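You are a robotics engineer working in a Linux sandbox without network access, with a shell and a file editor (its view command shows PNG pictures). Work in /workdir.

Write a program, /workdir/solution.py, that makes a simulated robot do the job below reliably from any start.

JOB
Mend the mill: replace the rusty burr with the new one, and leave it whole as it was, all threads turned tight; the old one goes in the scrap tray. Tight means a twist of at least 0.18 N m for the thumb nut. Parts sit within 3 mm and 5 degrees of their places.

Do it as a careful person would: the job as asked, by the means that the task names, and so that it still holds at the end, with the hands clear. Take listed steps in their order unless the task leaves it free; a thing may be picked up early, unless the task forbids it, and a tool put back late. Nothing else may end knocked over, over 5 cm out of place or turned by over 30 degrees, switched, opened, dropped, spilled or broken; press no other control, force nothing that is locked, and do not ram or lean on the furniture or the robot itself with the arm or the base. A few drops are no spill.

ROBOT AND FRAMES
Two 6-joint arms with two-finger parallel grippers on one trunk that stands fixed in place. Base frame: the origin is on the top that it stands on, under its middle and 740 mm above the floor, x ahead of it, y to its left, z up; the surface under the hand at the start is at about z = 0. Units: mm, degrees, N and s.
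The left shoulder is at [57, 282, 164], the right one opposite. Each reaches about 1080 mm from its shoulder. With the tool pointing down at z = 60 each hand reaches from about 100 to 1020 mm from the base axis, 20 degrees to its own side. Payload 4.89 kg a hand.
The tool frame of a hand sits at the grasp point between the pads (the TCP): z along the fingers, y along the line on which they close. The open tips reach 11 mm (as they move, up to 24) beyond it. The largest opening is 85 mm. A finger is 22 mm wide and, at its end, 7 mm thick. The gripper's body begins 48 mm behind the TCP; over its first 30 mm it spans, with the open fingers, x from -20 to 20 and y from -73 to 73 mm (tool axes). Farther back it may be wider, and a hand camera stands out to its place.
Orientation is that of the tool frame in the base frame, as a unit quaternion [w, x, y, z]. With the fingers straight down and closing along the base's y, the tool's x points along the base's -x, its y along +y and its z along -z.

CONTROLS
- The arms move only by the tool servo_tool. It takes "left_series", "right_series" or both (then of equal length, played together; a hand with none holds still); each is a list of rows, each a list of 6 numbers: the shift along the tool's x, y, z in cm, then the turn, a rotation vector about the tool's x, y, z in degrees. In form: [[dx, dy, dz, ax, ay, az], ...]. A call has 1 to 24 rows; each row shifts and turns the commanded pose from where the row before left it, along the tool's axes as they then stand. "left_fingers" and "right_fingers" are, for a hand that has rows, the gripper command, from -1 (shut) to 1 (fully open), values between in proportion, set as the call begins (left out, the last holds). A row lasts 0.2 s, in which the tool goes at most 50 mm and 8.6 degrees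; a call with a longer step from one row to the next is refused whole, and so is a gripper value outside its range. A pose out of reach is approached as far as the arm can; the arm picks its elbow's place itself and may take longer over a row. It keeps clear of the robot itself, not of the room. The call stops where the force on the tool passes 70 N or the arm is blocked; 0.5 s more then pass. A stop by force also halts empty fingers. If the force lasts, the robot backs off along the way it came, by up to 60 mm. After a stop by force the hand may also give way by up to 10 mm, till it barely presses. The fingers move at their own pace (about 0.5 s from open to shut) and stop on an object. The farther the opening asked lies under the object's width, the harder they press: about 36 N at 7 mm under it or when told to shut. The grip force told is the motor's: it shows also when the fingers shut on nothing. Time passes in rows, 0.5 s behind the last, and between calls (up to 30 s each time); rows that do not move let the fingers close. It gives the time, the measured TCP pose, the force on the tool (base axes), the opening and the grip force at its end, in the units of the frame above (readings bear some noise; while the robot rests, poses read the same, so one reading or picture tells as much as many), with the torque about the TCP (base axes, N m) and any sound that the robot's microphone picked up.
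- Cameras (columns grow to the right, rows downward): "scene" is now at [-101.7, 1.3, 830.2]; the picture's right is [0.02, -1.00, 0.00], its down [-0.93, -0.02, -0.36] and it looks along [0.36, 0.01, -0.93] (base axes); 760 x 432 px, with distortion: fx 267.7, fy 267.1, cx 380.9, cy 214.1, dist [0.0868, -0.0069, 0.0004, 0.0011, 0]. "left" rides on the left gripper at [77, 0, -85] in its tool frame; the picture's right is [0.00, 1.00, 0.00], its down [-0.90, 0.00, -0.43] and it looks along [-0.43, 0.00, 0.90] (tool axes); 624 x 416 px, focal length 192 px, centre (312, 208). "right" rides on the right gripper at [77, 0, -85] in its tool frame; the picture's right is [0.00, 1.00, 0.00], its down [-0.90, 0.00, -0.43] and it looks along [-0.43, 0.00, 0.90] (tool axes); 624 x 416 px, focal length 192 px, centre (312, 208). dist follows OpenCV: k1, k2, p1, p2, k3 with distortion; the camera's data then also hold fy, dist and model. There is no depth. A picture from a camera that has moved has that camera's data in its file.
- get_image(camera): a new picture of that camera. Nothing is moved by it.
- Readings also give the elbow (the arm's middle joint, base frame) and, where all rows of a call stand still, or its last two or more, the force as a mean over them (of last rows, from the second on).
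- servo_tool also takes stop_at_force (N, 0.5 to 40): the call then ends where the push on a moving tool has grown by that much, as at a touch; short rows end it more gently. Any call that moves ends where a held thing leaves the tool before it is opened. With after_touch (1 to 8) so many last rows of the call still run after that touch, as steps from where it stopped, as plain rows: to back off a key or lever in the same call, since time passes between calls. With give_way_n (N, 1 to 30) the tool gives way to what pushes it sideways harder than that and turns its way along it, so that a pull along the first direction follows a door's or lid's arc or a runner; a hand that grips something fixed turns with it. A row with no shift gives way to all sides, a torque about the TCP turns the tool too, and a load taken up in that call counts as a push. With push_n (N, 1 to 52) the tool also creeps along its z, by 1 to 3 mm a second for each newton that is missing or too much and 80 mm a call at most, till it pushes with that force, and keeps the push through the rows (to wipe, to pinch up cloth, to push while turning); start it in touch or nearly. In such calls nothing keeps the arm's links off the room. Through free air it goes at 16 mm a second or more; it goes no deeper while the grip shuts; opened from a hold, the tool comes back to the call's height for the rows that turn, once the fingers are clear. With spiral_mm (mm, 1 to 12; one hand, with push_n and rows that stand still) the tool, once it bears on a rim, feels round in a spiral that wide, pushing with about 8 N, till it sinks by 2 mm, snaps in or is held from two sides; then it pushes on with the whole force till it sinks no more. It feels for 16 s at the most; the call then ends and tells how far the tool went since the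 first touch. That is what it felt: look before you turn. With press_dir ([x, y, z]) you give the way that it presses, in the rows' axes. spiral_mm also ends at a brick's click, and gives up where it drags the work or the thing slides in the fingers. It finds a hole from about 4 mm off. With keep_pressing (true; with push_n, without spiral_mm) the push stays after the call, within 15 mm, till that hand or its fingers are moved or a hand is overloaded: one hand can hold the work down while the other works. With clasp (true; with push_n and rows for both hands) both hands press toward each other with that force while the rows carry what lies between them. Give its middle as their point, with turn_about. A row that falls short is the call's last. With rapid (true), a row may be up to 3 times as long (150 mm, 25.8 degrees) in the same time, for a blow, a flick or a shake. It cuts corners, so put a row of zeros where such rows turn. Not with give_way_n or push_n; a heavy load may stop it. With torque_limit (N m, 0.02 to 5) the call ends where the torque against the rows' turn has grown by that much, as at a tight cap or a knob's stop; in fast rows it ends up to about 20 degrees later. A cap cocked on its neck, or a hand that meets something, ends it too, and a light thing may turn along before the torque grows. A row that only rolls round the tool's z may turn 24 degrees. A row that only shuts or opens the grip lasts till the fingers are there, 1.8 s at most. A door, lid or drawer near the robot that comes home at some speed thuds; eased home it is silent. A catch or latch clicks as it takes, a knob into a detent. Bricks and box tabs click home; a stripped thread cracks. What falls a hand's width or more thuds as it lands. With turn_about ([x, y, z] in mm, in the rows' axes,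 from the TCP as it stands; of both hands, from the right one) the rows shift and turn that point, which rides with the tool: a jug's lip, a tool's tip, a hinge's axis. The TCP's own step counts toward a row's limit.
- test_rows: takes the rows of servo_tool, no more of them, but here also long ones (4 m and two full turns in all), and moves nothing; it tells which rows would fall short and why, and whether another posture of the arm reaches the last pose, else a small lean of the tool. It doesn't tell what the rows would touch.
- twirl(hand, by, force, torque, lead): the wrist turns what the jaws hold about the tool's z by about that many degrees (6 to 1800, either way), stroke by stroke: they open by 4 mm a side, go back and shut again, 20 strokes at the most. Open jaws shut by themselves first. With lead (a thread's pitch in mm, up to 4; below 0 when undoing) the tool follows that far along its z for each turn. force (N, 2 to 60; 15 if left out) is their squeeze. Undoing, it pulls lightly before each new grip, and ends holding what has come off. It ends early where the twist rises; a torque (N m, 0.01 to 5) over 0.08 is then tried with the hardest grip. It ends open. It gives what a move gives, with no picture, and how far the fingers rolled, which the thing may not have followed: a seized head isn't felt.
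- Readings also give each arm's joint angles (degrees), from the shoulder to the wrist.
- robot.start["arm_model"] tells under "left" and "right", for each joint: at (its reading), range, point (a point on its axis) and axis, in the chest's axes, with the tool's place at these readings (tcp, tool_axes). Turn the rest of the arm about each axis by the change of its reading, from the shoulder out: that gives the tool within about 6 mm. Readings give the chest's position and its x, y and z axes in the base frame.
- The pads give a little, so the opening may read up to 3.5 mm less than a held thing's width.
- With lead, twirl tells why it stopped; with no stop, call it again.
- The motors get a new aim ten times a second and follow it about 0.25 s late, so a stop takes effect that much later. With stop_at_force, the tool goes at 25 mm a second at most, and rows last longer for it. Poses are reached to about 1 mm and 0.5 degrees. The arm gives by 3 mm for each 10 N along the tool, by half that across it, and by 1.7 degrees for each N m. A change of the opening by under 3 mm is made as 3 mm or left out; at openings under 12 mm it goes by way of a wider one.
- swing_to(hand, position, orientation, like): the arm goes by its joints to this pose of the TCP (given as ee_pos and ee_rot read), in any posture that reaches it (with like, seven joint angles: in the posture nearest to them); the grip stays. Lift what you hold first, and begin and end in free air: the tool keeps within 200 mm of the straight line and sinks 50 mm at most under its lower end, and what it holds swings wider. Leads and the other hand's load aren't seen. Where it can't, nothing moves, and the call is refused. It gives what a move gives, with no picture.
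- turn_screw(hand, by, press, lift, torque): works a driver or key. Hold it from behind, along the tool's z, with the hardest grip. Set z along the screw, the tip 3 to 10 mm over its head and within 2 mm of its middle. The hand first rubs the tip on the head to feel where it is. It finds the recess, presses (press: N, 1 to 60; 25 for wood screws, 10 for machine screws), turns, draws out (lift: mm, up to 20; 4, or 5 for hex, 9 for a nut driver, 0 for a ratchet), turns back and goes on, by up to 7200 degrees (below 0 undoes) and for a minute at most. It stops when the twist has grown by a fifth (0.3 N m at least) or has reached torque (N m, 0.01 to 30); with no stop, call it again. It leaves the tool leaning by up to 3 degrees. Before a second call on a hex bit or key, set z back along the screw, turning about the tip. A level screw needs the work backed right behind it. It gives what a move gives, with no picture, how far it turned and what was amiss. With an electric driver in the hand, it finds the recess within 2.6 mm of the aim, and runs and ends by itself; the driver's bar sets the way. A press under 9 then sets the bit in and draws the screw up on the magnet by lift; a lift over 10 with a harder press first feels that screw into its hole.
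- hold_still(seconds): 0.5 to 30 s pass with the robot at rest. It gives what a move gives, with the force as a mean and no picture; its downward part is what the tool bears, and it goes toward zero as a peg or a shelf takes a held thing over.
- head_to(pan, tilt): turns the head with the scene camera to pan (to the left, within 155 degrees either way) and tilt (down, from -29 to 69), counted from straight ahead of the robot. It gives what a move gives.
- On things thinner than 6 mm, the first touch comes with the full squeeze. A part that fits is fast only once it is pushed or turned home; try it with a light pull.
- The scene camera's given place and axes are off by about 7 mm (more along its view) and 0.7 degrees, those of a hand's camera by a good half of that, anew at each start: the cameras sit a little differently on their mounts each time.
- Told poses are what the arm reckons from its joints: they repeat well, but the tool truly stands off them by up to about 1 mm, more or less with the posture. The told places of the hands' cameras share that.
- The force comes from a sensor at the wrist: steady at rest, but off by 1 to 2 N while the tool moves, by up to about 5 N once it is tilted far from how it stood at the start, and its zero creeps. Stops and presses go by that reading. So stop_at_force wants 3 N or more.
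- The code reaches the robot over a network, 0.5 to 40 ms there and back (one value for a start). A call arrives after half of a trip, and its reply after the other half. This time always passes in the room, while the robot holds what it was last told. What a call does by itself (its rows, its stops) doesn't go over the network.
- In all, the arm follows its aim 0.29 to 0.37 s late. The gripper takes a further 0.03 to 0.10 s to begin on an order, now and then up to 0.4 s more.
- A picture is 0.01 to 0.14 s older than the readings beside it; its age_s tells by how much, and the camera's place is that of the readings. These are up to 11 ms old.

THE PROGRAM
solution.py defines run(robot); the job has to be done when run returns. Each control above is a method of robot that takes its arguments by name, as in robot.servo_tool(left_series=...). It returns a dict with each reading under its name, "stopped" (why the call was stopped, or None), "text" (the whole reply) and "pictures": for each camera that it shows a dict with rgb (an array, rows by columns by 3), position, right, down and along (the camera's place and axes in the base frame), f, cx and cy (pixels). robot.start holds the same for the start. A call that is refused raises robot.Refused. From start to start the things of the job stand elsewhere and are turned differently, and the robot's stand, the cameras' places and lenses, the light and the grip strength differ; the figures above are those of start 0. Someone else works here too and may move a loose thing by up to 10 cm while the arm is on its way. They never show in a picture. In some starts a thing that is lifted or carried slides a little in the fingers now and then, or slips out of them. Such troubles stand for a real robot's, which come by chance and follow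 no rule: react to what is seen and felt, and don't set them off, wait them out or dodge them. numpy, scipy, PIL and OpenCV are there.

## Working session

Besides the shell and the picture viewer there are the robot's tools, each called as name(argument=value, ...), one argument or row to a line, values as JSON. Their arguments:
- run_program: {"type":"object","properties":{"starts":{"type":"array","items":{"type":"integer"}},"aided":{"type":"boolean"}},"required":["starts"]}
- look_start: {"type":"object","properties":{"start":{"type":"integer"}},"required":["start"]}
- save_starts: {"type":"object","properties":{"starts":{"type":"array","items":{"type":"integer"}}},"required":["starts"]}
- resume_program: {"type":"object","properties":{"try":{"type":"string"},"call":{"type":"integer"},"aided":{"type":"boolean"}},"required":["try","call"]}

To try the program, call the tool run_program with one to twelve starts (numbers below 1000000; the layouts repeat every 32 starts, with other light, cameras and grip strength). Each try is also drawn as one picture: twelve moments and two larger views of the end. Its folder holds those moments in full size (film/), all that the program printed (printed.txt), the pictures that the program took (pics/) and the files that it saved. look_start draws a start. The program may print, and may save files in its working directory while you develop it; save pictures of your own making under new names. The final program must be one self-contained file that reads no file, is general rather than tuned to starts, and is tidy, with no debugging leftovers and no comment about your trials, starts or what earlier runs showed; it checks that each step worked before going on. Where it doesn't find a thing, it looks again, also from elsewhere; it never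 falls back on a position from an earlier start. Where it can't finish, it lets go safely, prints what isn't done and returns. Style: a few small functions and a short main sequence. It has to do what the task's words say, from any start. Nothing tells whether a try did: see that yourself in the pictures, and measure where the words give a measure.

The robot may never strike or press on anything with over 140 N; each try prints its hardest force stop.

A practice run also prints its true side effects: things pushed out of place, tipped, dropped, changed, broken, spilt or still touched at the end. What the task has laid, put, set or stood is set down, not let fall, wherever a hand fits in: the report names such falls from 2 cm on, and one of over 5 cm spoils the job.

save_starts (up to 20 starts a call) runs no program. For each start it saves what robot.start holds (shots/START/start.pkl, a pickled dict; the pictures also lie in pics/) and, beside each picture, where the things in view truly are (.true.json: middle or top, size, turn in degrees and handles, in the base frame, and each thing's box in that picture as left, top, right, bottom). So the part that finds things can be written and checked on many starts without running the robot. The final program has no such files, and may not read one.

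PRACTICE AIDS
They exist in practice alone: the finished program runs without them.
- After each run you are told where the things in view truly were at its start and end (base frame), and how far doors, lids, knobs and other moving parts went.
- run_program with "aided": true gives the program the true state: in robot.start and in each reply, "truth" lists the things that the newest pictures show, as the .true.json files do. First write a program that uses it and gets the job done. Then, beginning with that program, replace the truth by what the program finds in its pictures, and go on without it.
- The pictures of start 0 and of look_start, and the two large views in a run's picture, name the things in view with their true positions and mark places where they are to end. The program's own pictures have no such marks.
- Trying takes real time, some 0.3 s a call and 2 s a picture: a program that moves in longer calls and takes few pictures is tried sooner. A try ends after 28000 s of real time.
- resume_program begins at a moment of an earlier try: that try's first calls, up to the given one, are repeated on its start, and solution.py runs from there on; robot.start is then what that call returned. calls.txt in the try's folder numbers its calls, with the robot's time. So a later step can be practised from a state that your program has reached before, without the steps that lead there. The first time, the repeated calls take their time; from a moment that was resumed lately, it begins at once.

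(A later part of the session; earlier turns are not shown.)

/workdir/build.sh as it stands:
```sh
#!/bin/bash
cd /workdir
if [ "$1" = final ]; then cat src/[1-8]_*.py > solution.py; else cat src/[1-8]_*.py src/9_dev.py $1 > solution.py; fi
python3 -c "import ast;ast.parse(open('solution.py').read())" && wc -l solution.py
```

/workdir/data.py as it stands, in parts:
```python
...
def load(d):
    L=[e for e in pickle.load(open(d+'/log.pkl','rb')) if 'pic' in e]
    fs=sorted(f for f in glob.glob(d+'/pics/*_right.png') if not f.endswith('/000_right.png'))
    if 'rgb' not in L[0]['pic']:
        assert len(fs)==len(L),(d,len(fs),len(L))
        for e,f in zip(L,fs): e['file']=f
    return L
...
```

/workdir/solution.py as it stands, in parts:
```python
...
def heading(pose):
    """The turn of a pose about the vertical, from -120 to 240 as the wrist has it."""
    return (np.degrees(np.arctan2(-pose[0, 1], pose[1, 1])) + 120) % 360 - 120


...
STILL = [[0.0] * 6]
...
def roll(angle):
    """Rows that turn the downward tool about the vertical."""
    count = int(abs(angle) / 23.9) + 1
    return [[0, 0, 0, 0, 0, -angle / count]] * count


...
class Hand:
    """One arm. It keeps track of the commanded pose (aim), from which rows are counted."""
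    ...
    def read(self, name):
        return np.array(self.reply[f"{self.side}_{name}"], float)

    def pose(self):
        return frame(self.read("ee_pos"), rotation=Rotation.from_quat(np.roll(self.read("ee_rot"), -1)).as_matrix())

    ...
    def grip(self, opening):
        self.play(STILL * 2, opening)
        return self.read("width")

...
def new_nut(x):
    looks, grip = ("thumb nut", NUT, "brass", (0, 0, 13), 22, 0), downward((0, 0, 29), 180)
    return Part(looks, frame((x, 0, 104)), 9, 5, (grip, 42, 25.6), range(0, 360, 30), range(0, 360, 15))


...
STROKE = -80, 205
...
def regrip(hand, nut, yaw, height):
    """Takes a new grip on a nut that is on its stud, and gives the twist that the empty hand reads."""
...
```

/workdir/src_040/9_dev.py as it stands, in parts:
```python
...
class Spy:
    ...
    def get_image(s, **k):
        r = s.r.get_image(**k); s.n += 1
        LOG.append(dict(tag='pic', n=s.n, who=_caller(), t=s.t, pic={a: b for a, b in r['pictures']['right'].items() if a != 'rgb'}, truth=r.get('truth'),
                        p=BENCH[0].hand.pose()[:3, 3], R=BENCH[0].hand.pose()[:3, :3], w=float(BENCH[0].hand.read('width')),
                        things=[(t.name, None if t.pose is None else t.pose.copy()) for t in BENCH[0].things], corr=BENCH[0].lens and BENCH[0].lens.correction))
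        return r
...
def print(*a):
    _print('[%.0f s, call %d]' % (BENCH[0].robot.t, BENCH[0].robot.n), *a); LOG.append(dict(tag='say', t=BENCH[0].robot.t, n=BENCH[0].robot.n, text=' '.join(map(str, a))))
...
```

```bash
cd /workdir && ls runs/041_start208 runs/041_start208/film | head -40 && sed -n 85,165p runs/041_start208/calls.txt | cut -c1-220
```

```text
runs/041_start208:
calls.txt
film
film.png
pics
printed.txt
solution.py

runs/041_start208/film:
00_0s.png
01_20s.png
02_63s.png
03_82s.png
04_101s.png
05_121s.png
06_137s.png
07_164s.png
08_194s.png
09_233s.png
10_276s.png
11_324s.png
85 173.8 s get_image
86 175.8 s servo_tool
87 178.0 s servo_tool
88 179.0 s servo_tool
89 179.0 s get_image
90 180.6 s servo_tool
91 183.0 s servo_tool
92 184.2 s servo_tool
93 184.2 s get_image
94 185.8 s servo_tool
95 188.1 s servo_tool
96 189.3 s servo_tool
97 192.3 s servo_tool
98 193.5 s servo_tool
99 196.9 s servo_tool
100 198.1 s servo_tool
101 201.1 s servo_tool
102 202.2 s servo_tool
103 205.6 s servo_tool
104 206.8 s servo_tool
105 209.8 s servo_tool
106 211.4 s servo_tool
107 214.8 s servo_tool
108 216.4 s servo_tool
109 219.4 s servo_tool
110 221.0 s servo_tool
111 224.4 s servo_tool
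112 225.6 s servo_tool
113 228.6 s servo_tool
114 229.7 s servo_tool
115 233.1 s servo_tool
116 234.3 s servo_tool
117 237.3 s servo_tool
118 238.5 s servo_tool
119 241.9 s servo_tool
120 243.1 s servo_tool
121 246.1 s servo_tool
122 247.7 s servo_tool
123 251.0 s servo_tool
124 252.2 s servo_tool
125 255.2 s servo_tool
126 256.6 s servo_tool
127 258.2 s servo_tool
128 261.6 s servo_tool
129 262.8 s servo_tool
130 265.8 s servo_tool
131 267.2 s servo_tool
132 268.8 s servo_tool
133 272.1 s servo_tool
134 273.3 s servo_tool
135 276.4 s servo_tool
136 277.8 s servo_tool
137 279.4 s servo_tool
138 282.8 s servo_tool
139 284.0 s servo_tool
140 287.0 s servo_tool
141 288.4 s servo_tool
142 289.9 s servo_tool
143 293.3 s servo_tool
144 294.5 s servo_tool
145 297.5 s servo_tool
146 298.9 s servo_tool
147 300.5 s servo_tool
148 303.9 s servo_tool
149 305.1 s servo_tool
150 308.0 s servo_tool
151 309.4 s servo_tool
152 311.0 s servo_tool
153 314.4 s servo_tool
154 315.6 s servo_tool
155 318.6 s servo_tool
156 320.0 s servo_tool
157 321.6 s servo_tool
158 323.0 s servo_tool
159 324.4 s servo_tool
```

View /workdir/runs/041_start208/film.png

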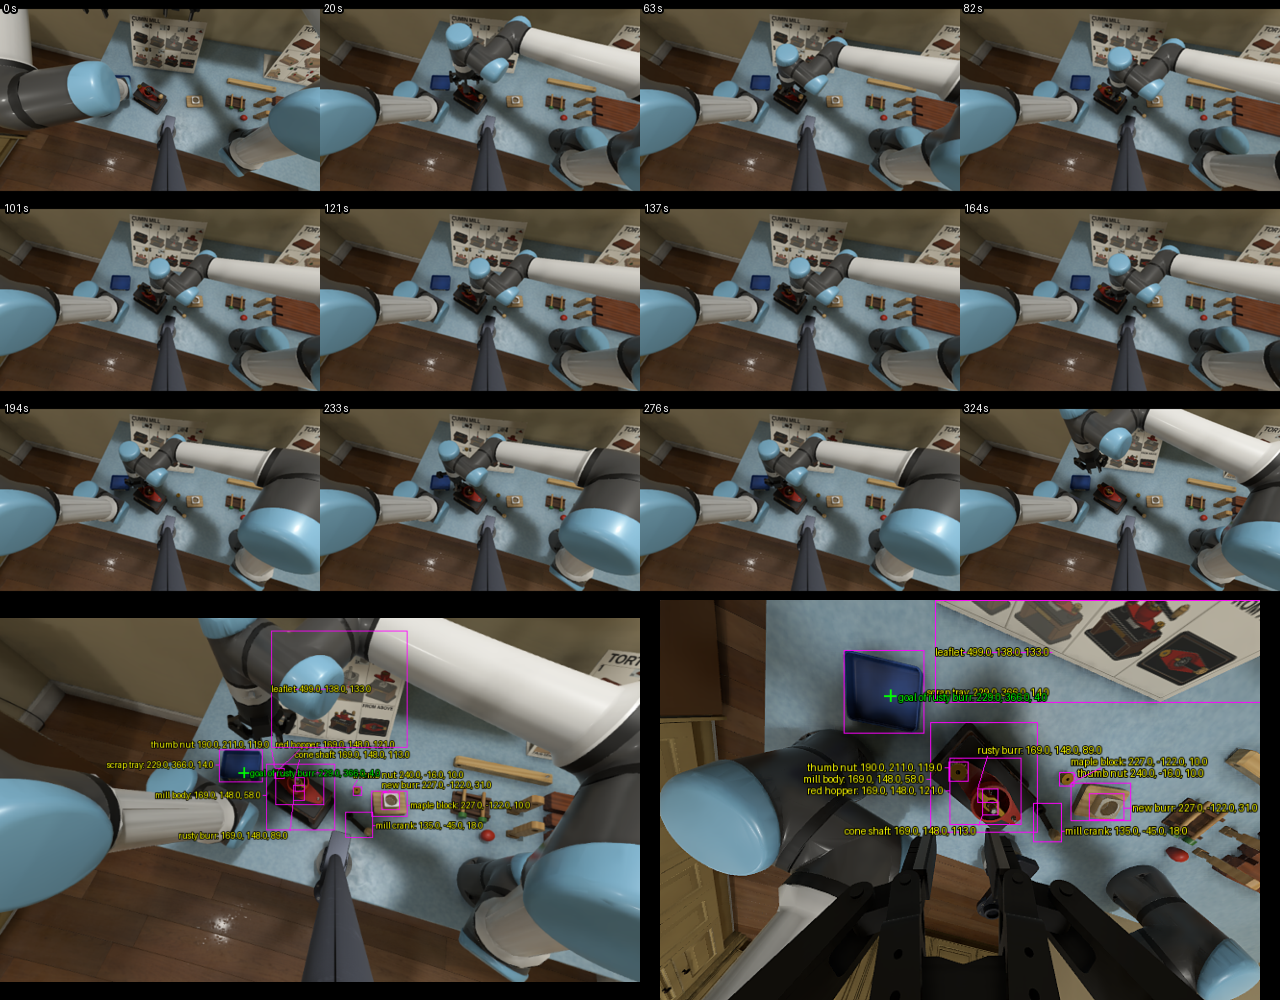

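```bash
cd /workdir && ./build.sh && cat show.py
```

```text
1514 solution.py
import pickle,sys,numpy as np
exec(open('/workdir/src/1_geometry.py').read())
np.set_printoptions(suppress=True,precision=1,linewidth=200)
L=pickle.load(open(sys.argv[1]+'/log.pkl','rb'));a,b=float(sys.argv[2]),float(sys.argv[3]);kinds=sys.argv[4] if len(sys.argv)>4 else 'move fit say test pic'
k=0
for e in L:
    k+=e['tag']=='pic'
    if not a<=e['t']<=b or e['tag'] not in kinds:continue
    if e['tag']=='move':print(e['n'],'%.1f'%e['t'],e['who'].replace('move<','').replace('play<','')[:26],e['p'],'y%.0f l%.0f'%(e['yaw'],e['lean']),'F',np.array(e['F']),'M%.2f w%.1f'%(e['M'][2],e['w']),*[x.replace('(right hand)','')[:110].split('; the commanded')[0] for x in e['ex']])
    elif e['tag']=='fit':print(e['n'],'   fit',e['who'].replace('best_fit<','')[:24],e['name'],'%.2f'%e['score'],e['pose'][:3,3],'y%.1f t%.0f'%(heading(e['pose']),tilt(e['pose'])),'d',offset(e['start'],e['pose'])[[0,1,2,5]])
    elif e['tag']=='pic':print(e['n'],'  pic',k)
    else:print(e['n'],e['tag'],e['text'][:170])
```

run_program(
  starts=[208],
  aided=true,
)

```text
start 208: the program ran to its end; ended at 717 s after 385 calls; force stops 0; side effects: none; picture: runs/042_start208/film.png
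truly, at the start (base frame, mm): mill body middle [169.0, 148.0, 58.0], turned -109.0 degrees; new burr middle [227.0, -122.0, 31.0], turned -74.0 degrees; cone shaft middle [169.0, 148.0, 113.0], turned -109.0 degrees; red hopper middle [169.0, 148.0, 121.0], turned -109.0 degrees; mill crank middle [157.0, 111.0, 164.0], turned -109.0 degrees; thumb nut middle [190.0, 211.0, 114.0], turned -109.0 degrees; thumb nut middle [148.0, 86.0, 114.0], turned -109.0 degrees; rusty burr middle [169.0, 148.0, 89.0], turned -109.0 degrees; scrap tray top [229.0, 366.0, 4.0], turned -76.0 degrees; leaflet middle [499.0, 138.0, 133.0], turned -83.0 degrees; scrap tray middle [229.0, 366.0, 14.0], turned -76.0 degrees
truly, at the end (base frame, mm): mill body middle [169.0, 148.0, 58.0], turned -109.0 degrees; new burr middle [169.0, 148.0, 89.0], turned -110.0 degrees; cone shaft middle [169.0, 148.0, 113.0], turned -108.0 degrees; red hopper middle [169.0, 148.0, 121.0], turned -109.0 degrees; mill crank middle [157.0, 111.0, 164.0], turned -108.0 degrees; thumb nut middle [190.0, 210.0, 114.0], turned -112.0 degrees; thumb nut middle [148.0, 85.0, 114.0], turned -140.0 degrees; rusty burr middle [221.0, 366.0, 15.0], turned 14.0 degrees; scrap tray top [229.0, 366.0, 4.0], turned -76.0 degrees; scrap tray middle [229.0, 366.0, 14.0], turned -76.0 degrees; leaflet middle [499.0, 138.0, 133.0], turned -83.0 degrees; maple block middle [227.0, -122.0, 10.0], turned -74.0 degrees
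[713 s, call 384] The mill is mended.
```

```bash
cd /workdir && python3 show.py runs/042_start208 180 262 "move" | cut -c1-170
cat > y1.py <<'EOF'

def run(robot):
    hand = Hand(robot, "right")
    nut = new_nut(66)
    _play = Hand.play
    def play(self, rows, opening=None, **o):
        r = _play(self, rows, opening, **o)
        P = self.pose()
        ex = [l for l in self.reply['text'].split('\n') if not l.startswith(('t:', 'left_', 'right_', 'chest', 'head pan', 'right joints', 'left joints'))]
        print('%.1f' % self.reply['t'], len(rows), opening, P[:3, 3].round(1), 'y%.0f' % heading(P), 'F', self.read('force'), 'M', self.read('moment'), 'w', self.read('width'), 'g', self.read('grip_force'), [x[:90] for x in ex])
        return r
    Hand.play = play
    def truth():
        r = robot.get_image(camera='right')
        print([t for t in r.get('truth', []) if 'nut' in str(t.get('name', t))][:2])
    print(hand.pose()[:3, 3], heading(hand.pose()), hand.read('width'))
    truth()
    low, high = STROKE
    height = 104
    for i in range(4):
        regrip(hand, nut, low, height + i * 0.79)
        truth()
        hand.play(roll(high - low))
        truth()
EOF
cat src/[1-8]_*.py y1.py > solution.py
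```

```text
82 180.8 set_down [256.2 -16.   28.4] y90 l0 F [-0.1 -0.1  1. ] M0.01 w25.2 stopped in row 6 : the force on the tool changed by as much as was asked
83 182.0 grip<release [256.2 -16.   28.3] y90 l0 F [-0.2 -0.1  0.5] M0.01 w42.1
84 183.4 release [255.8 -16.   73.2] y90 l0 F [-0.1 -0.4 -0.4] M0.00 w42.1
86 185.9 arrive [255.  -16.2 203.6] y90 l0 F [-0.1  0.  -0.1] M-0.01 w42.1
87 187.9 arrive [190.2 211.4 202.9] y71 l0 F [ 0.  -0.4  0.1] M-0.01 w42.1
88 188.9 arrive [190.2 211.1 193.1] y71 l0 F [ 0.  -0.2  0.3] M0.01 w42.1
90 191.1 take [190.7 209.6 170.5] y71 l0 F [-0.4 -0.1  0. ] M0.02 w42.1
91 193.5 take [190.9 209.6 132.4] y71 l0 F [-0.2 -0.3  0.1] M0.01 w42.1
92 194.7 grip<take [189.9 210.  132.7] y71 l0 F [-3.1  0.6  0.9] M0.01 w26.0
94 196.7 grip<regrip [191.  209.4 132.6] y71 l0 F [-0.3 -0.5  0.1] M0.01 w35.6
95 199.1 regrip<unscrew [191.  209.5 132.3] y-80 l0 F [-0.4 -0.5  0.1] M0.01 w35.6
96 200.3 grip<regrip [190.4 209.4 132.3] y-79 l0 F [-3.3 -1.1  1. ] M0.00 w26.0
97 203.3 unscrew<fetch [189.1 209.9 133.2] y206 l0 F [-6.3  0.9  0.3] M-0.01 w26.0
98 204.9 grip<regrip [189.1 209.9 133.1] y206 l0 F [-0.3 -0.3  0.1] M0.01 w36.9
99 208.3 regrip<unscrew [191.2 209.2 133.6] y-80 l0 F [-0.4 -0.2 -0.3] M0.01 w36.9
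100 209.4 grip<regrip [190.1 209.2 133.9] y-80 l0 F [-3.4 -0.1  0.2] M0.00 w25.2
101 212.4 unscrew<fetch [189.1 210.  134.7] y205 l0 F [-6.2  1.   2.9] M-0.01 w25.2
102 214.0 grip<regrip [189.  210.  134.7] y206 l0 F [-0.2 -0.2  0.2] M0.00 w35.9
103 217.4 regrip<unscrew [190.9 209.3 134.3] y-80 l0 F [-0.4 -0.2 -0.1] M0.00 w36.4
104 218.6 grip<regrip [190.  209.1 134.2] y-80 l0 F [-3.  -0.5  0.3] M0.01 w26.0
105 221.6 unscrew<fetch [189. 210. 135.] y205 l0 F [-7.4  0.8  3.3] M-0.02 w26.0
106 223.2 grip<regrip [189. 210. 135.] y206 l0 F [-0.4  0.1  0.4] M0.01 w35.6
107 226.6 regrip<unscrew [191.2 209.3 135.3] y-80 l0 F [-0.2  0.  -0.2] M0.01 w35.6
108 228.2 grip<regrip [190.4 209.1 135. ] y-80 l0 F [-3.1 -0.2  0. ] M0.00 w25.2
109 231.2 unscrew<fetch [189.  209.8 135.9] y205 l0 F [-6.2  0.1  2.7] M-0.02 w24.7
110 232.8 grip<regrip [189.  209.9 135.8] y206 l0 F [-0.3  0.2  0.2] M0.01 w35.9
111 236.2 regrip<unscrew [191.3 209.1 136. ] y-80 l0 F [-0.5  0.1 -0.1] M0.00 w35.9
112 237.4 grip<regrip [190.3 209.2 136.1] y-80 l0 F [-3.  -0.7  0.8] M0.00 w26.0
113 240.3 unscrew<fetch [189.1 209.9 136.7] y206 l0 F [-6.   0.6  2.7] M-0.03 w26.0
114 241.9 grip<regrip [189.1 209.9 136.7] y206 l0 F [ 0.   0.2 -0.2] M-0.01 w35.6
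115 245.3 regrip<unscrew [191.5 209.3 136.6] y-80 l0 F [-0.2 -0.1 -0.1] M0.01 w35.6
116 246.5 grip<regrip [190.5 209.1 136.4] y-80 l0 F [-3.  -0.6  0.2] M0.02 w25.2
117 249.5 unscrew<fetch [189.1 209.9 137.4] y206 l0 F [-6.1  0.3  0.4] M-0.03 w25.2
118 251.1 grip<regrip [189.1 209.9 137.4] y206 l0 F [-0.1  0.   0. ] M0.00 w35.9
119 254.5 regrip<unscrew [191.3 209.3 137.6] y-80 l0 F [-0.1  0.2  0.3] M0.00 w35.9
120 255.7 grip<regrip [190.5 209.3 137.6] y-80 l0 F [-2.7 -0.3  0.6] M0.00 w26.0
121 258.7 unscrew<fetch [189.1 209.7 138.1] y205 l0 F [-6.6 -0.5  2.4] M-0.02 w26.0
122 260.3 grip<regrip [189.  209.7 138.1] y206 l0 F [-0.3 -0.1  0. ] M0.00 w35.6
```

resume_program(
  try="041_start208",
  call=93,
  aided=true,
)

```text
start 208: the program ran to its end; ended at 219 s after 25 calls; force stops 0; side effects: mill nut0 is still touched; picture: runs/043_start208/film.png
truly, at the start (base frame, mm): mill body middle [169.0, 148.0, 58.0], turned -109.0 degrees; new burr middle [227.0, -122.0, 31.0], turned -74.0 degrees; cone shaft middle [169.0, 148.0, 113.0], turned -109.0 degrees; red hopper middle [169.0, 148.0, 121.0], turned -109.0 degrees; mill crank middle [157.0, 111.0, 164.0], turned -109.0 degrees; thumb nut middle [190.0, 211.0, 114.0], turned -109.0 degrees; thumb nut middle [148.0, 86.0, 114.0], turned -109.0 degrees; rusty burr middle [169.0, 148.0, 89.0], turned -109.0 degrees; scrap tray top [229.0, 366.0, 4.0], turned -76.0 degrees; leaflet middle [499.0, 138.0, 133.0], turned -83.0 degrees; scrap tray middle [229.0, 366.0, 14.0], turned -76.0 degrees
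truly, at the end (base frame, mm): mill body middle [169.0, 148.0, 58.0], turned -108.0 degrees; new burr middle [227.0, -122.0, 31.0], turned -74.0 degrees; cone shaft middle [169.0, 148.0, 113.0], turned -108.0 degrees; red hopper middle [169.0, 148.0, 121.0], turned -108.0 degrees; mill crank middle [135.0, -45.0, 18.0], turned -120.0 degrees; thumb nut middle [190.0, 210.0, 114.0], turned -137.0 degrees; thumb nut middle [240.0, -16.0, 10.0], turned -77.0 degrees; rusty burr middle [169.0, 148.0, 89.0], turned -108.0 degrees; scrap tray top [229.0, 366.0, 4.0], turned -76.0 degrees; scrap tray middle [229.0, 366.0, 14.0], turned -76.0 degrees; leaflet middle [499.0, 138.0, 133.0], turned -83.0 degrees; maple block middle [227.0, -122.0, 10.0], turned -74.0 degrees
: 'thumb nut', 'centre': [190.0, 210.0, 114.0], 'size': [26.0, 26.0, 20.0], 'yaw': -138.0, 'tilt': 0, 'foot_top_z': [104.0, 124.0]}, {'name': 'thumb nut', 'centre': [240.0, -16.0, 10.0], 'size': [26.0, 26.0, 20.0], 'yaw': -77.0, 'tilt': 0, 'foot_top_z': [0.0, 20.0]}]
200.8 12 None [189.7 210.3 134.4] y205 F [-1.4  3.3  0.2] M [ 0.06 -0.06 -0.15] w 25.2 g 40.8 []
[{'name': 'thumb nut', 'centre': [190.0, 210.0, 114.0], 'size': [26.0, 26.0, 20.0], 'yaw': -138.0, 'tilt': 0, 'foot_top_z': [104.0, 124.0]}, {'name': 'thumb nut', 'centre': [240.0, -16.0, 10.0], 'size': [26.0, 26.0, 20.0], 'yaw': -77.0, 'tilt': 0, 'foot_top_z': [0.0, 20.0]}]
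201.9 2 36 [190.2 209.4 134.4] y205 F [-0.6 -0.2  0. ] M [ 0.01 -0.11  0.01] w 36.4 g 0.1 []
205.3 14 None [190.2 209.5 134.9] y-80 F [-0.2  0.2 -0.1] M [-0.04 -0.04  0.  ] w 36.4 g 0.1 []
206.5 2 0 [190.3 209.5 134.9] y-80 F [0.5 0.5 0.1] M [ 0.05 -0.09 -0.04] w 26.0 g 41.0 []
[{'name': 'thumb nut', 'centre': [190.0, 210.0, 114.0], 'size': [26.0, 26.0, 20.0], 'yaw': -138.0, 'tilt': 0, 'foot_top_z': [104.0, 124.0]}, {'name': 'thumb nut', 'centre': [240.0, -16.0, 10.0], 'size': [26.0, 26.0, 20.0], 'yaw': -77.0, 'tilt': 0, 'foot_top_z': [0.0, 20.0]}]
209.5 12 None [189.7 210.3 135.3] y205 F [-0.9  3.3 -0.4] M [ 0.02 -0.04 -0.13] w 25.2 g 40.8 []
[{'name': 'thumb nut', 'centre': [190.0, 210.0, 114.0], 'size': [26.0, 26.0, 20.0], 'yaw': -137.0, 'tilt': 0, 'foot_top_z': [104.0, 124.0]}, {'name': 'thumb nut', 'centre': [240.0, -16.0, 10.0], 'size': [26.0, 26.0, 20.0], 'yaw': -77.0, 'tilt': 0, 'foot_top_z': [0.0, 20.0]}]
210.7 2 36 [190.9 209.6 135.3] y205 F [-0.2 -0.1 -0.1] M [ 0.   -0.04 -0.01] w 36.4 g 0.0 []
214.1 14 None [190.5 209.5 135.8] y-80 F [-0.5  0.1  0.1] M [-0.04 -0.07  0.  ] w 36.4 g 0.1 []
215.7 2 0 [190.3 209.5 135.8] y-80 F [-1.7  0.3  0.2] M [-0.09  0.09 -0.03] w 26.0 g 40.8 []
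[{'name': 'thumb nut', 'centre': [190.0, 210.0, 114.0], 'size': [26.0, 26.0, 20.0], 'yaw': -137.0, 'tilt': 0, 'foot_top_z': [104.0, 124.0]}, {'name': 'thumb nut', 'centre': [240.0, -16.0, 10.0], 'size': [26.0, 26.0, 20.0], 'yaw': -77.0, 'tilt': 0, 'foot_top_z': [0.0, 20.0]}]
218.7 12 None [190.1 210.5 136. ] y205 F [-0.9  2.9  0.1] M [ 0.01 -0.03 -0.1 ] w 25.2 g 40.5 []
[{'name': 'thumb nut', 'centre': [190.0, 210.0, 114.0], 'size': [26.0, 26.0, 20.0], 'yaw': -137.0, 'tilt': 0, 'foot_top_z': [104.0, 124.0]}, {'name': 'thumb nut', 'centre': [240.0, -16.0, 10.0], 'size': [26.0, 26.0, 20.0], 'yaw': -77.0, 'tilt': 0, 'foot_top_z': [0.0, 20.0]}]
```

```bash
cd /workdir && sed -e "s/'size': \[26.0, 26.0, 20.0\], //g; s/{'name': 'thumb nut', 'centre': \[240.*//" runs/043_start208/printed.txt | cut -c1-200
```

```text
[190.1 210.1 132.3] 71.44812383840409 26.0
[{'name': 'thumb nut', 'centre': [190.0, 210.0, 114.0], 'yaw': -138.0, 'tilt': 0, 'foot_top_z': [104.0, 124.0]}, 
185.4 2 36 [190.4 209.7 132.2] y71 F [-0.3 -0.1  0.3] M [ 0.   -0.06  0.  ] w 35.6 g 0.1 []
187.8 9 None [190.6 210.1 133.1] y-80 F [-0.5 -0.3  0.1] M [ 0.02 -0.08  0.  ] w 35.6 g 0.1 []
189.0 2 0 [190.3 210.  133.2] y-80 F [-2.1 -1.   1.6] M [-0.02 -0.07  0.04] w 26.0 g 40.4 []
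[{'name': 'thumb nut', 'centre': [190.0, 210.0, 114.0], 'yaw': -138.0, 'tilt': 0, 'foot_top_z': [104.0, 124.0]}, 
192.0 12 None [190.2 210.6 132.2] y205 F [-1.1  3.8  0.2] M [ 0.04 -0.06 -0.13] w 25.2 g 41.0 []
[{'name': 'thumb nut', 'centre': [190.0, 210.0, 114.0], 'yaw': -138.0, 'tilt': 0, 'foot_top_z': [104.0, 124.0]}, 
193.2 2 36 [190.2 209.6 133.2] y205 F [-0.4 -0.1  0.1] M [-0.02 -0.07  0.  ] w 35.9 g 0.0 []
196.6 14 None [190.6 209.5 134. ] y-80 F [ 0.1 -0.1 -0.2] M [-0.02  0.01 -0.01] w 35.9 g 0.1 []
197.8 2 0 [190.2 209.5 134.1] y-80 F [-2.6 -0.4  0.1] M [ 0.05 -0.21 -0.03] w 26.0 g 40.7 []
[{'name': 'thumb nut', 'centre': [190.0, 210.0, 114.0], 'yaw': -138.0, 'tilt': 0, 'foot_top_z': [104.0, 124.0]}, 
200.8 12 None [189.7 210.3 134.4] y205 F [-1.4  3.3  0.2] M [ 0.06 -0.06 -0.15] w 25.2 g 40.8 []
[{'name': 'thumb nut', 'centre': [190.0, 210.0, 114.0], 'yaw': -138.0, 'tilt': 0, 'foot_top_z': [104.0, 124.0]}, 
201.9 2 36 [190.2 209.4 134.4] y205 F [-0.6 -0.2  0. ] M [ 0.01 -0.11  0.01] w 36.4 g 0.1 []
205.3 14 None [190.2 209.5 134.9] y-80 F [-0.2  0.2 -0.1] M [-0.04 -0.04  0.  ] w 36.4 g 0.1 []
206.5 2 0 [190.3 209.5 134.9] y-80 F [0.5 0.5 0.1] M [ 0.05 -0.09 -0.04] w 26.0 g 41.0 []
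[{'name': 'thumb nut', 'centre': [190.0, 210.0, 114.0], 'yaw': -138.0, 'tilt': 0, 'foot_top_z': [104.0, 124.0]}, 
209.5 12 None [189.7 210.3 135.3] y205 F [-0.9  3.3 -0.4] M [ 0.02 -0.04 -0.13] w 25.2 g 40.8 []
[{'name': 'thumb nut', 'centre': [190.0, 210.0, 114.0], 'yaw': -137.0, 'tilt': 0, 'foot_top_z': [104.0, 124.0]}, 
210.7 2 36 [190.9 209.6 135.3] y205 F [-0.2 -0.1 -0.1] M [ 0.   -0.04 -0.01] w 36.4 g 0.0 []
214.1 14 None [190.5 209.5 135.8] y-80 F [-0.5  0.1  0.1] M [-0.04 -0.07  0.  ] w 36.4 g 0.1 []
215.7 2 0 [190.3 209.5 135.8] y-80 F [-1.7  0.3  0.2] M [-0.09  0.09 -0.03] w 26.0 g 40.8 []
[{'name': 'thumb nut', 'centre': [190.0, 210.0, 114.0], 'yaw': -137.0, 'tilt': 0, 'foot_top_z': [104.0, 124.0]}, 
218.7 12 None [190.1 210.5 136. ] y205 F [-0.9  2.9  0.1] M [ 0.01 -0.03 -0.1 ] w 25.2 g 40.5 []
[{'name': 'thumb nut', 'centre': [190.0, 210.0, 114.0], 'yaw': -137.0, 'tilt': 0, 'foot_top_z': [104.0, 124.0]}, 
```

```bash
cd /workdir && cat > y2.py <<'EOF'
import pickle,sys,glob,numpy as np
for run in sys.argv[1:]:
    L=pickle.load(open(run+'/log.pkl','rb'))
    out=[]
    for e in L:
        if e['tag']=='pic' and e['t']<330 and e['truth']:
            n=[(t['centre'],t['yaw']) for t in e['truth'] if t['name']=='thumb nut' and t['centre'][2]>100]
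            out.append('%s@%.0f:%s'%(e['who'].split('<')[1][:4],e['t'],[int(y) for c,y in n]))
    print(run,' '.join(out[5:18]))
EOF
python3 y2.py runs/042_start208 runs/040_start* | cut -c1-330; python3 show.py runs/042_start208 440 600 move | grep -E "tighten|screw_on" | grep -v regrip | cut -c1-150 | head -40
```

```text
runs/042_start208 surv@34:[-109, -109] appr@66:[-109, -109] take@71:[-109, -109] set_@86:[-109, -109] appr@89:[-109, -109] take@95:[-109, -109] set_@183:[-108] appr@189:[-108] take@195:[-108] set_@282:[] appr@286:[] take@293:[] set_@311:[]
runs/040_start149 surv@31:[-77, -77] appr@55:[-77, -77] take@61:[-77, -77] set_@76:[-77, -77] appr@83:[-77, -77] take@88:[-77, -77] set_@181:[-77] appr@187:[-77] take@193:[-77] set_@287:[] appr@293:[] take@299:[] set_@317:[]
runs/040_start42 surv@30:[-78, -78] appr@54:[-78, -78] take@60:[-78, -78] set_@75:[-78, -78] appr@81:[-78, -78] take@87:[-78, -78] set_@177:[-78] appr@183:[-78] take@189:[-78] set_@275:[] appr@280:[] take@286:[] set_@304:[]
runs/040_start46 surv@30:[-84, -84] appr@55:[-84, -84] take@61:[-84, -84] set_@76:[-84, -84] appr@82:[-84, -84] take@87:[-84, -84] set_@174:[-84] appr@180:[-84] take@185:[-84] set_@270:[] appr@275:[] take@281:[] set_@299:[]
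runs/040_start47 surv@30:[-94, -94] appr@57:[-94, -94] take@63:[-94, -94] set_@78:[-94, -94] appr@84:[-94, -94] take@89:[-94, -94] set_@180:[-94] appr@186:[-94] take@191:[-94] set_@279:[] appr@284:[] take@290:[] set_@309:[]
runs/040_start49 surv@30:[-79, -79] appr@58:[-79, -79] take@63:[-79, -79] set_@79:[-79, -79] appr@85:[-79, -79] take@91:[-79, -79] set_@181:[-79] appr@187:[-79] take@193:[-79] set_@282:[] appr@288:[] take@294:[] set_@313:[]
runs/040_start55 surv@30:[-101, -101] appr@57:[-101, -101] take@62:[-101, -101] set_@78:[-101, -101] appr@85:[-101, -101] take@90:[-101, -101] set_@179:[-101] appr@184:[-101] take@190:[-101] set_@277:[] appr@282:[] take@288:[] set_@306:[]
runs/040_start56 surv@30:[-94, -94] appr@58:[-94, -94] take@63:[-94, -94] set_@78:[-94, -94] appr@82:[-94, -94] take@87:[-94, -94] set_@177:[-94] appr@181:[-94] take@187:[-94] set_@275:[] appr@281:[] take@287:[] set_@305:[]
runs/040_start57 surv@32:[-107, -107] appr@60:[-107, -107] take@66:[-107, -107] set_@81:[-107, -107] appr@86:[-107, -107] take@92:[-107, -107] set_@182:[-107] appr@188:[-107] take@194:[-107] set_@291:[] appr@296:[] take@302:[] set_@321:[]
runs/040_start58 surv@30:[-88, -88] appr@56:[-88, -88] take@62:[-88, -88] set_@76:[-88, -88] appr@80:[-88, -88] take@85:[-88, -88] set_@173:[-88] appr@179:[-88] take@185:[-88] set_@274:[] appr@278:[] take@284:[] set_@302:[]
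runs/040_start59 surv@31:[-93, -93] appr@57:[-93, -93] take@63:[-93, -93] set_@79:[-93, -93] appr@85:[-93, -93] take@91:[-93, -93] set_@180:[-93] appr@187:[-93] take@193:[-93] set_@284:[] appr@289:[] take@296:[] set_@314:[]
runs/040_start60 surv@30:[-96, -96] appr@56:[-96, -96] take@62:[-96, -96] set_@76:[-96, -96] appr@82:[-96, -96] take@87:[-96, -96] set_@173:[-96] appr@180:[-96] take@186:[-96] set_@272:[] appr@277:[] take@283:[] set_@302:[]
runs/040_start83 surv@31:[-106, -106] appr@56:[-106, -106] take@61:[-106, -106] set_@76:[-106, -106] appr@80:[-106, -106] take@86:[-106, -106] set_@169:[-106] appr@176:[-106] take@181:[-106] set_@273:[] appr@277:[] take@284:[] set_@301:[]
242 451.1 screw_on<fit_part [148.2  85.9 138.1] y-81 l0 F [-3.6 -0.5  0.2] M0.04 w26.0
246 460.8 screw_on<fit_part [148.   85.7 138. ] y-80 l0 F [-0.9 -0.6  0.5] M0.04 w25.2
250 470.0 screw_on<fit_part [148.1  85.7 136.8] y-81 l0 F [-3.4 -1.2  0.5] M0.04 w26.0
254 479.1 screw_on<fit_part [148.2  85.9 135.7] y-80 l0 F [-4.1 -1.3  0.2] M0.04 w25.2
258 487.9 screw_on<fit_part [148.   85.7 135. ] y-81 l0 F [-3.5 -1.   0.3] M0.04 w26.0
262 497.4 screw_on<fit_part [148.1  86.1 134. ] y-81 l0 F [-3.9  2.8  0.1] M0.05 w25.2
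266 507.0 screw_on<fit_part [148.4  85.9 134.1] y-81 l0 F [-3.8  2.7  0.2] M0.03 w26.0
270 515.8 screw_on<fit_part [148.2  85.2 133.8] y32 l0 F [2.  0.1 1. ] M-0.14 w25.2 stopped in row 9 : the torque grew by the amount asked
274 521.2 tighten<screw_on [147.4  85.4 133. ] y147 l0 F [-0.8  3.3  1. ] M0.26 w25.2
275 522.2 tighten<screw_on [147.5  85.5 133. ] y143 l0 F [-0.6  3.7  0.2] M0.36 w25.2
297 556.3 screw_on<fit_part [190.1 209.2 138.6] y-80 l1 F [2.6 1.9 0.5] M0.04 w25.5
301 565.4 screw_on<fit_part [190.3 209.2 137.5] y-80 l1 F [4.4 3.  0.3] M0.04 w25.2
305 575.4 screw_on<fit_part [190.2 209.3 136.4] y-80 l1 F [3.1 2.5 0.1] M0.06 w26.0
309 585.6 screw_on<fit_part [190.2 209.5 137.2] y-80 l1 F [2.1 1.4 0.1] M0.05 w25.2
313 594.7 screw_on<fit_part [190.3 209.1 135.1] y-80 l1 F [2.  2.  0.2] M0.04 w26.0
```

```bash
cd /workdir && cat > y1.py <<'EOF'

def run(robot):
    hand = Hand(robot, "right")
    nut = new_nut(66)
    def truth():
        r = robot.get_image(camera='right')
        return [(t['centre'], t['yaw']) for t in r.get('truth', []) if t['name'] == 'thumb nut' and t['centre'][2] > 100]
    def say(*a):
        print(hand.pose()[:3, 3].round(1), 'y%.1f' % heading(hand.pose()), 'F', hand.read('force'), 'Mz', hand.read('moment')[2], 'w', hand.read('width'), 'g', hand.read('grip_force'), *a)
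    say(truth())
    regrip(hand, nut, -80, 104)
    say(truth())
    for i in range(30):
        hand.play(roll(3) + STILL)
        say(truth() if i % 5 == 4 else '')
EOF
cat src/[1-8]_*.py y1.py > solution.py
```

```text
(no output)
```

resume_program(
  try="041_start208",
  call=93,
  aided=true,
)

```text
start 208: the program ran to its end; ended at 219 s after 41 calls; force stops 0; side effects: mill nut0 is still touched; picture: runs/044_start208/film.png
truly, at the start (base frame, mm): mill body middle [169.0, 148.0, 58.0], turned -109.0 degrees; new burr middle [227.0, -122.0, 31.0], turned -74.0 degrees; cone shaft middle [169.0, 148.0, 113.0], turned -109.0 degrees; red hopper middle [169.0, 148.0, 121.0], turned -109.0 degrees; mill crank middle [157.0, 111.0, 164.0], turned -109.0 degrees; thumb nut middle [190.0, 211.0, 114.0], turned -109.0 degrees; thumb nut middle [148.0, 86.0, 114.0], turned -109.0 degrees; rusty burr middle [169.0, 148.0, 89.0], turned -109.0 degrees; scrap tray top [229.0, 366.0, 4.0], turned -76.0 degrees; leaflet middle [499.0, 138.0, 133.0], turned -83.0 degrees; scrap tray middle [229.0, 366.0, 14.0], turned -76.0 degrees
truly, at the end (base frame, mm): mill body middle [169.0, 148.0, 58.0], turned -108.0 degrees; new burr middle [227.0, -122.0, 31.0], turned -74.0 degrees; cone shaft middle [169.0, 148.0, 113.0], turned -108.0 degrees; red hopper middle [169.0, 148.0, 121.0], turned -108.0 degrees; mill crank middle [135.0, -45.0, 18.0], turned -120.0 degrees; thumb nut middle [190.0, 210.0, 114.0], turned -136.0 degrees; thumb nut middle [240.0, -16.0, 10.0], turned -77.0 degrees; rusty burr middle [169.0, 148.0, 89.0], turned -108.0 degrees; scrap tray top [229.0, 366.0, 4.0], turned -76.0 degrees; scrap tray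 middle [229.0, 366.0, 14.0], turned -76.0 degrees; leaflet middle [499.0, 138.0, 133.0], turned -83.0 degrees; maple block middle [227.0, -122.0, 10.0], turned -74.0 degrees; teal lunch box middle [600.0, 140.0, 609.0], turned -90.0 degrees; yellow pot lid middle [524.0, 506.0, 590.0], turned 90.0 degrees; bamboo tray middle [600.0, 460.0, 585.0], turned 0.0 degrees
[190.1 210.1 132.5] y71.4 F [-3.1  0.7  0.5] Mz 0.01 w 26.0 g 40.4 [([190.0, 210.0, 114.0], -138.0)]
[190.2 209.9 132.9] y-79.6 F [-2.2 -0.5  0.6] Mz 0.0 w 26.0 g 40.9 [([190.0, 210.0, 114.0], -138.0)]
[190.2 209.9 132.6] y-76.9 F [-0.6  0.1  0.1] Mz -0.19 w 26.0 g 40.9 
[190.2 209.9 132.4] y-74.0 F [-0.1  0.1  0.2] Mz -0.1 w 26.0 g 40.8 
[190.3 209.8 132.3] y-71.0 F [ 0.6  0.  -3.3] Mz 0.01 w 25.5 g 40.7 
[190.4 209.7 132.3] y-67.8 F [ 0.6 -0.1 -4.6] Mz 0.0 w 25.5 g 40.9 
[190.4 209.6 132.5] y-64.8 F [-0.7 -0.7 -3.3] Mz -0.09 w 25.2 g 41.1 [([190.0, 210.0, 114.0], -138.0)]
[190.5 209.6 132.5] y-62.3 F [-0.3 -0.5 -2.7] Mz -0.2 w 25.2 g 40.5 
[190.6 209.6 132.6] y-59.2 F [-0.8 -0.3 -4.2] Mz -0.38 w 25.2 g 40.8 
[190.5 209.6 132.5] y-56.2 F [-0.1 -0.7 -3.4] Mz -0.38 w 25.5 g 41.3 
[190.5 209.6 132.5] y-53.3 F [-0.3 -0.3 -4.4] Mz -0.3 w 25.5 g 40.9 
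[190.6 209.6 132.5] y-50.4 F [-0.1  0.  -3.5] Mz -0.24 w 26.0 g 40.9 [([190.0, 210.0, 114.0], -138.0)]
[190.7 209.6 132.4] y-47.2 F [-0.4 -0.4 -3. ] Mz -0.18 w 26.0 g 40.9 
[190.8 209.6 132.4] y-44.0 F [ 0.6  0.3 -5.3] Mz -0.17 w 26.0 g 40.8 
[190.9 209.6 132.4] y-41.0 F [-0.3 -0.3 -3.7] Mz -0.11 w 25.5 g 40.4 
[190.8 209.7 132.4] y-38.1 F [ 2.2  2.2 -5.5] Mz -0.05 w 25.5 g 40.5 
[190.6 209.9 132.5] y-34.9 F [ 2.4  2.4 -5.3] Mz -0.07 w 25.2 g 40.2 [([190.0, 210.0, 114.0], -137.0)]
[190.7 210.  132.6] y-32.0 F [ 0.1  0.4 -3.8] Mz -0.18 w 25.2 g 40.4 
[190.8 210.  132.6] y-29.5 F [ 0.  -0.2 -4. ] Mz -0.3 w 25.2 g 41.0 
[190.7 210.1 132.4] y-26.3 F [ 0.1  0.  -3.8] Mz -0.42 w 25.5 g 40.8 
[190.8 210.1 132.3] y-23.3 F [-0.1 -0.1 -3.7] Mz -0.36 w 25.5 g 41.2 
[190.9 210.1 132.3] y-20.5 F [ 0.   0.1 -4.4] Mz -0.25 w 26.0 g 40.8 [([190.0, 210.0, 114.0], -137.0)]
[190.3 210.3 132.3] y-17.0 F [ 1.6  1.8 -4.5] Mz -0.22 w 26.0 g 40.8 
[190.3 210.3 132.3] y-14.1 F [ 0.1  0.1 -3. ] Mz -0.1 w 26.0 g 40.9 
[190.9 210.2 132.2] y-10.9 F [ 0.3  0.3 -4.1] Mz -0.14 w 25.5 g 41.1 
[190.4 210.3 132.2] y-7.9 F [ 1.9  1.4 -4.5] Mz -0.03 w 25.5 g 40.7 
[190.8 210.3 132.2] y-4.8 F [ 0.8  3.8 -4.8] Mz -0.02 w 25.2 g 40.4 [([190.0, 210.0, 114.0], -136.0)]
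[190.8 210.3 132.2] y-1.8 F [-0.2  3.7 -4.5] Mz -0.18 w 25.2 g 40.7 
[190.3 210.3 132.2] y0.8 F [-1.   3.8 -3.8] Mz -0.29 w 25.2 g 40.6 
[190.7 210.4 132.2] y3.7 F [-0.4  4.1 -3.9] Mz -0.45 w 25.5 g 40.9 
[191.  210.4 132.2] y6.8 F [ 0.5  4.8 -5.6] Mz -0.32 w 25.5 g 41.1 
[190.4 210.3 132.2] y9.8 F [ 1.   5.3 -4.9] Mz -0.27 w 25.5 g 40.5 [([190.0, 210.0, 114.0], -136.0)]
```

```bash
cd /workdir && sed -n 20,50p runs/041_start208/calls.txt | tr '\n' ';'; echo; sed -n 76,95p runs/041_start208/calls.txt | tr '\n' ';'; ls runs/041_start208/pics | head -40
cat > y1.py <<'EOF'

def run(robot):
    hand = Hand(robot, "right")
    def truth():
        r = robot.get_image(camera='right')
        return [(t['centre'], t['yaw']) for t in r.get('truth', []) if t['name'] == 'thumb nut' and t['centre'][2] > 100]
    print(hand.pose()[:3, 3].round(1), 'y%.1f' % heading(hand.pose()), 'F', hand.read('force'), 'Mz', hand.read('moment')[2], 'w', hand.read('width'), truth())
EOF
cat src/[1-8]_*.py y1.py > solution.py
```

```text
20 58.0 s servo_tool;21 59.0 s servo_tool;22 59.0 s get_image;23 60.9 s servo_tool;24 63.3 s servo_tool;25 64.5 s servo_tool;26 64.5 s get_image;27 66.9 s servo_tool;28 69.1 s test_rows;29 69.1 s test_rows;30 70.1 s servo_tool;31 71.7 s servo_tool;32 73.9 s servo_tool;33 75.8 s servo_tool;34 77.0 s servo_tool;35 78.6 s servo_tool;36 78.6 s get_image;37 80.8 s servo_tool;38 82.2 s servo_tool;39 82.2 s get_image;40 83.9 s servo_tool;41 86.3 s servo_tool;42 87.5 s servo_tool;43 87.5 s get_image;44 89.2 s servo_tool;45 91.6 s servo_tool;46 92.8 s servo_tool;47 95.8 s servo_tool;48 97.4 s servo_tool;49 100.8 s servo_tool;50 102.0 s servo_tool;
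76 160.9 s servo_tool;77 162.5 s servo_tool;78 164.2 s test_rows;79 164.2 s test_rows;80 167.4 s servo_tool;81 169.2 s servo_tool;82 171.0 s servo_tool;83 172.2 s servo_tool;84 173.8 s servo_tool;85 173.8 s get_image;86 175.8 s servo_tool;87 178.0 s servo_tool;88 179.0 s servo_tool;89 179.0 s get_image;90 180.6 s servo_tool;91 183.0 s servo_tool;92 184.2 s servo_tool;93 184.2 s get_image;94 185.8 s servo_tool;95 188.1 s servo_tool;000_left.json
000_left.png
000_right.json
000_right.png
000_scene.json
000_scene.png
007_right.json
007_right.png
010_right.json
010_right.png
013_right.json
013_right.png
015_right.json
015_right.png
018_right.json
018_right.png
020_right.json
020_right.png
027_right.json
027_right.png
032_right.json
032_right.png
044_right.json
044_right.png
048_right.json
048_right.png
053_right.json
053_right.png
106_right.json
106_right.png
110_right.json
110_right.png
115_right.json
115_right.png
```

resume_program(
  try="041_start208",
  call=91,
  aided=true,
)

```text
start 208: the program ran to its end; ended at 183 s after 1 calls; force stops 0; side effects: none; picture: runs/045_start208/film.png
truly, at the start (base frame, mm): mill body middle [169.0, 148.0, 58.0], turned -109.0 degrees; new burr middle [227.0, -122.0, 31.0], turned -74.0 degrees; cone shaft middle [169.0, 148.0, 113.0], turned -109.0 degrees; red hopper middle [169.0, 148.0, 121.0], turned -109.0 degrees; mill crank middle [157.0, 111.0, 164.0], turned -109.0 degrees; thumb nut middle [190.0, 211.0, 114.0], turned -109.0 degrees; thumb nut middle [148.0, 86.0, 114.0], turned -109.0 degrees; rusty burr middle [169.0, 148.0, 89.0], turned -109.0 degrees; scrap tray top [229.0, 366.0, 4.0], turned -76.0 degrees; leaflet middle [499.0, 138.0, 133.0], turned -83.0 degrees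; scrap tray middle [229.0, 366.0, 14.0], turned -76.0 degrees
truly, at the end (base frame, mm): mill body middle [169.0, 148.0, 58.0], turned -108.0 degrees; new burr middle [227.0, -122.0, 31.0], turned -74.0 degrees; cone shaft middle [169.0, 148.0, 113.0], turned -108.0 degrees; red hopper middle [169.0, 148.0, 121.0], turned -108.0 degrees; mill crank middle [135.0, -45.0, 18.0], turned -120.0 degrees; thumb nut middle [190.0, 210.0, 114.0], turned -108.0 degrees; thumb nut middle [240.0, -16.0, 10.0], turned -77.0 degrees; rusty burr middle [169.0, 148.0, 89.0], turned -109.0 degrees; scrap tray top [229.0, 366.0, 4.0], turned -76.0 degrees; scrap tray middle [229.0, 366.0, 14.0], turned -76.0 degrees; leaflet middle [499.0, 138.0, 133.0], turned -83.0 degrees; maple block middle [227.0, -122.0, 10.0], turned -74.0 degrees
[190.7 210.  132.7] y71.3 F [-0.3 -0.5  0.4] Mz 0.02 w 42.1 [([190.0, 210.0, 114.0], -108.0)]
```

```bash
cd /workdir && cat > y0.py <<'EOF'

def tools(robot):
    hand = Hand(robot, "right")
    def truth():
        r = robot.get_image(camera='right')
        return [(t['centre'], t['yaw']) for t in r.get('truth', []) if t['name'] == 'thumb nut' and t['centre'][2] > 100]
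    def say(*a):
        print('%.1f' % hand.reply['t'], hand.pose()[:3, 3].round(1), 'y%.1f' % heading(hand.pose()), 'F', hand.read('force'), 'Mz', hand.read('moment')[2], 'w', hand.read('width'), 'g', hand.read('grip_force'), *a)
    return hand, truth, say
EOF
cat > y1.py <<'EOF'
def run(robot):
    hand, truth, say = tools(robot)
    for i in range(12):
        hand.grip(0); say(truth())
        hand.grip(42)
EOF
cat src/[1-8]_*.py y0.py y1.py > solution.py
```

```text
(no output)
```

resume_program(
  try="041_start208",
  call=91,
  aided=true,
)

```text
start 208: the program ran to its end; ended at 213 s after 36 calls; force stops 0; side effects: none; picture: runs/046_start208/film.png
truly, at the start (base frame, mm): mill body middle [169.0, 148.0, 58.0], turned -109.0 degrees; new burr middle [227.0, -122.0, 31.0], turned -74.0 degrees; cone shaft middle [169.0, 148.0, 113.0], turned -109.0 degrees; red hopper middle [169.0, 148.0, 121.0], turned -109.0 degrees; mill crank middle [157.0, 111.0, 164.0], turned -109.0 degrees; thumb nut middle [190.0, 211.0, 114.0], turned -109.0 degrees; thumb nut middle [148.0, 86.0, 114.0], turned -109.0 degrees; rusty burr middle [169.0, 148.0, 89.0], turned -109.0 degrees; scrap tray top [229.0, 366.0, 4.0], turned -76.0 degrees; leaflet middle [499.0, 138.0, 133.0], turned -83.0 degrees; scrap tray middle [229.0, 366.0, 14.0], turned -76.0 degrees
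truly, at the end (base frame, mm): mill body middle [169.0, 148.0, 58.0], turned -108.0 degrees; new burr middle [227.0, -122.0, 31.0], turned -74.0 degrees; cone shaft middle [169.0, 148.0, 113.0], turned -108.0 degrees; red hopper middle [169.0, 148.0, 121.0], turned -108.0 degrees; mill crank middle [135.0, -45.0, 18.0], turned -120.0 degrees; thumb nut middle [190.0, 211.0, 114.0], turned -138.0 degrees; thumb nut middle [240.0, -16.0, 10.0], turned -77.0 degrees; rusty burr middle [169.0, 148.0, 89.0], turned -108.0 degrees; scrap tray top [229.0, 366.0, 4.0], turned -76.0 degrees; scrap tray middle [229.0, 366.0, 14.0], turned -76.0 degrees; leaflet middle [499.0, 138.0, 133.0], turned -83.0 degrees; maple block middle [227.0, -122.0, 10.0], turned -74.0 degrees; teal lunch box middle [600.0, 140.0, 609.0], turned -90.0 degrees; yellow pot lid middle [524.0, 506.0, 590.0], turned 90.0 degrees; bamboo tray middle [600.0, 460.0, 585.0], turned 0.0 degrees
184.2 [190.1 210.2 132.5] y71.4 F [-2.5  0.8  0.5] Mz 0.01 w 26.0 g 40.3 [([190.0, 210.0, 114.0], -138.0)]
186.6 [189.9 210.1 132.6] y71.4 F [-2.8  0.8  0.8] Mz 0.02 w 26.0 g 41.2 [([190.0, 210.0, 114.0], -138.0)]
188.9 [189.9 210.1 132.6] y71.4 F [-1.4  0.9  0.1] Mz -0.04 w 26.0 g 41.2 [([190.0, 210.0, 114.0], -138.0)]
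191.3 [189.7 209.4 132.7] y71.4 F [-3.7 -0.7  0.1] Mz -0.02 w 26.0 g 40.7 [([190.0, 210.0, 114.0], -138.0)]
194.3 [189.8 210.  132.6] y71.4 F [-2.8 -1.   0.2] Mz -0.01 w 26.0 g 40.6 [([190.0, 210.0, 114.0], -138.0)]
196.7 [190.  210.3 132.9] y71.6 F [-1.9  3.9 -0.3] Mz 0.0 w 26.0 g 40.9 [([190.0, 211.0, 114.0], -138.0)]
199.5 [190.  210.3 132.9] y71.6 F [-0.4  0.1  0.3] Mz -0.02 w 26.0 g 41.0 [([190.0, 211.0, 114.0], -138.0)]
201.9 [190.  210.4 133. ] y71.6 F [-0.5  0.6  0.1] Mz 0.0 w 26.0 g 40.8 [([190.0, 211.0, 114.0], -138.0)]
204.8 [190.  210.4 133. ] y71.6 F [0.1 0.  0. ] Mz -0.02 w 26.0 g 40.5 [([190.0, 211.0, 114.0], -138.0)]
207.2 [190.  210.4 133.1] y71.6 F [ 0.3 -0.1  0.3] Mz 0.0 w 26.0 g 40.6 [([190.0, 211.0, 114.0], -138.0)]
209.6 [190.  210.4 133.2] y71.6 F [ 0.1 -0.1  0.4] Mz 0.02 w 26.0 g 40.7 [([190.0, 211.0, 114.0], -138.0)]
212.0 [190.  210.5 133.2] y71.6 F [-0.2 -0.2  0.8] Mz 0.01 w 26.0 g 40.2 [([190.0, 211.0, 114.0], -138.0)]
```

```bash
cd /workdir && cat > y1.py <<'EOF'
def run(robot):
    hand, truth, say = tools(robot)
    nut = new_nut(66)
    regrip(hand, nut, -80, 104); say(truth())
    for k in range(9):
        hand.play([[0, 0, 0, 0, 0, -3.75]] * 24); say(truth())
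        if k % 3 == 2:
            regrip(hand, nut, -80, 104)
EOF
cat src/[1-8]_*.py y0.py y1.py > solution.py
```

```text
(no output)
```

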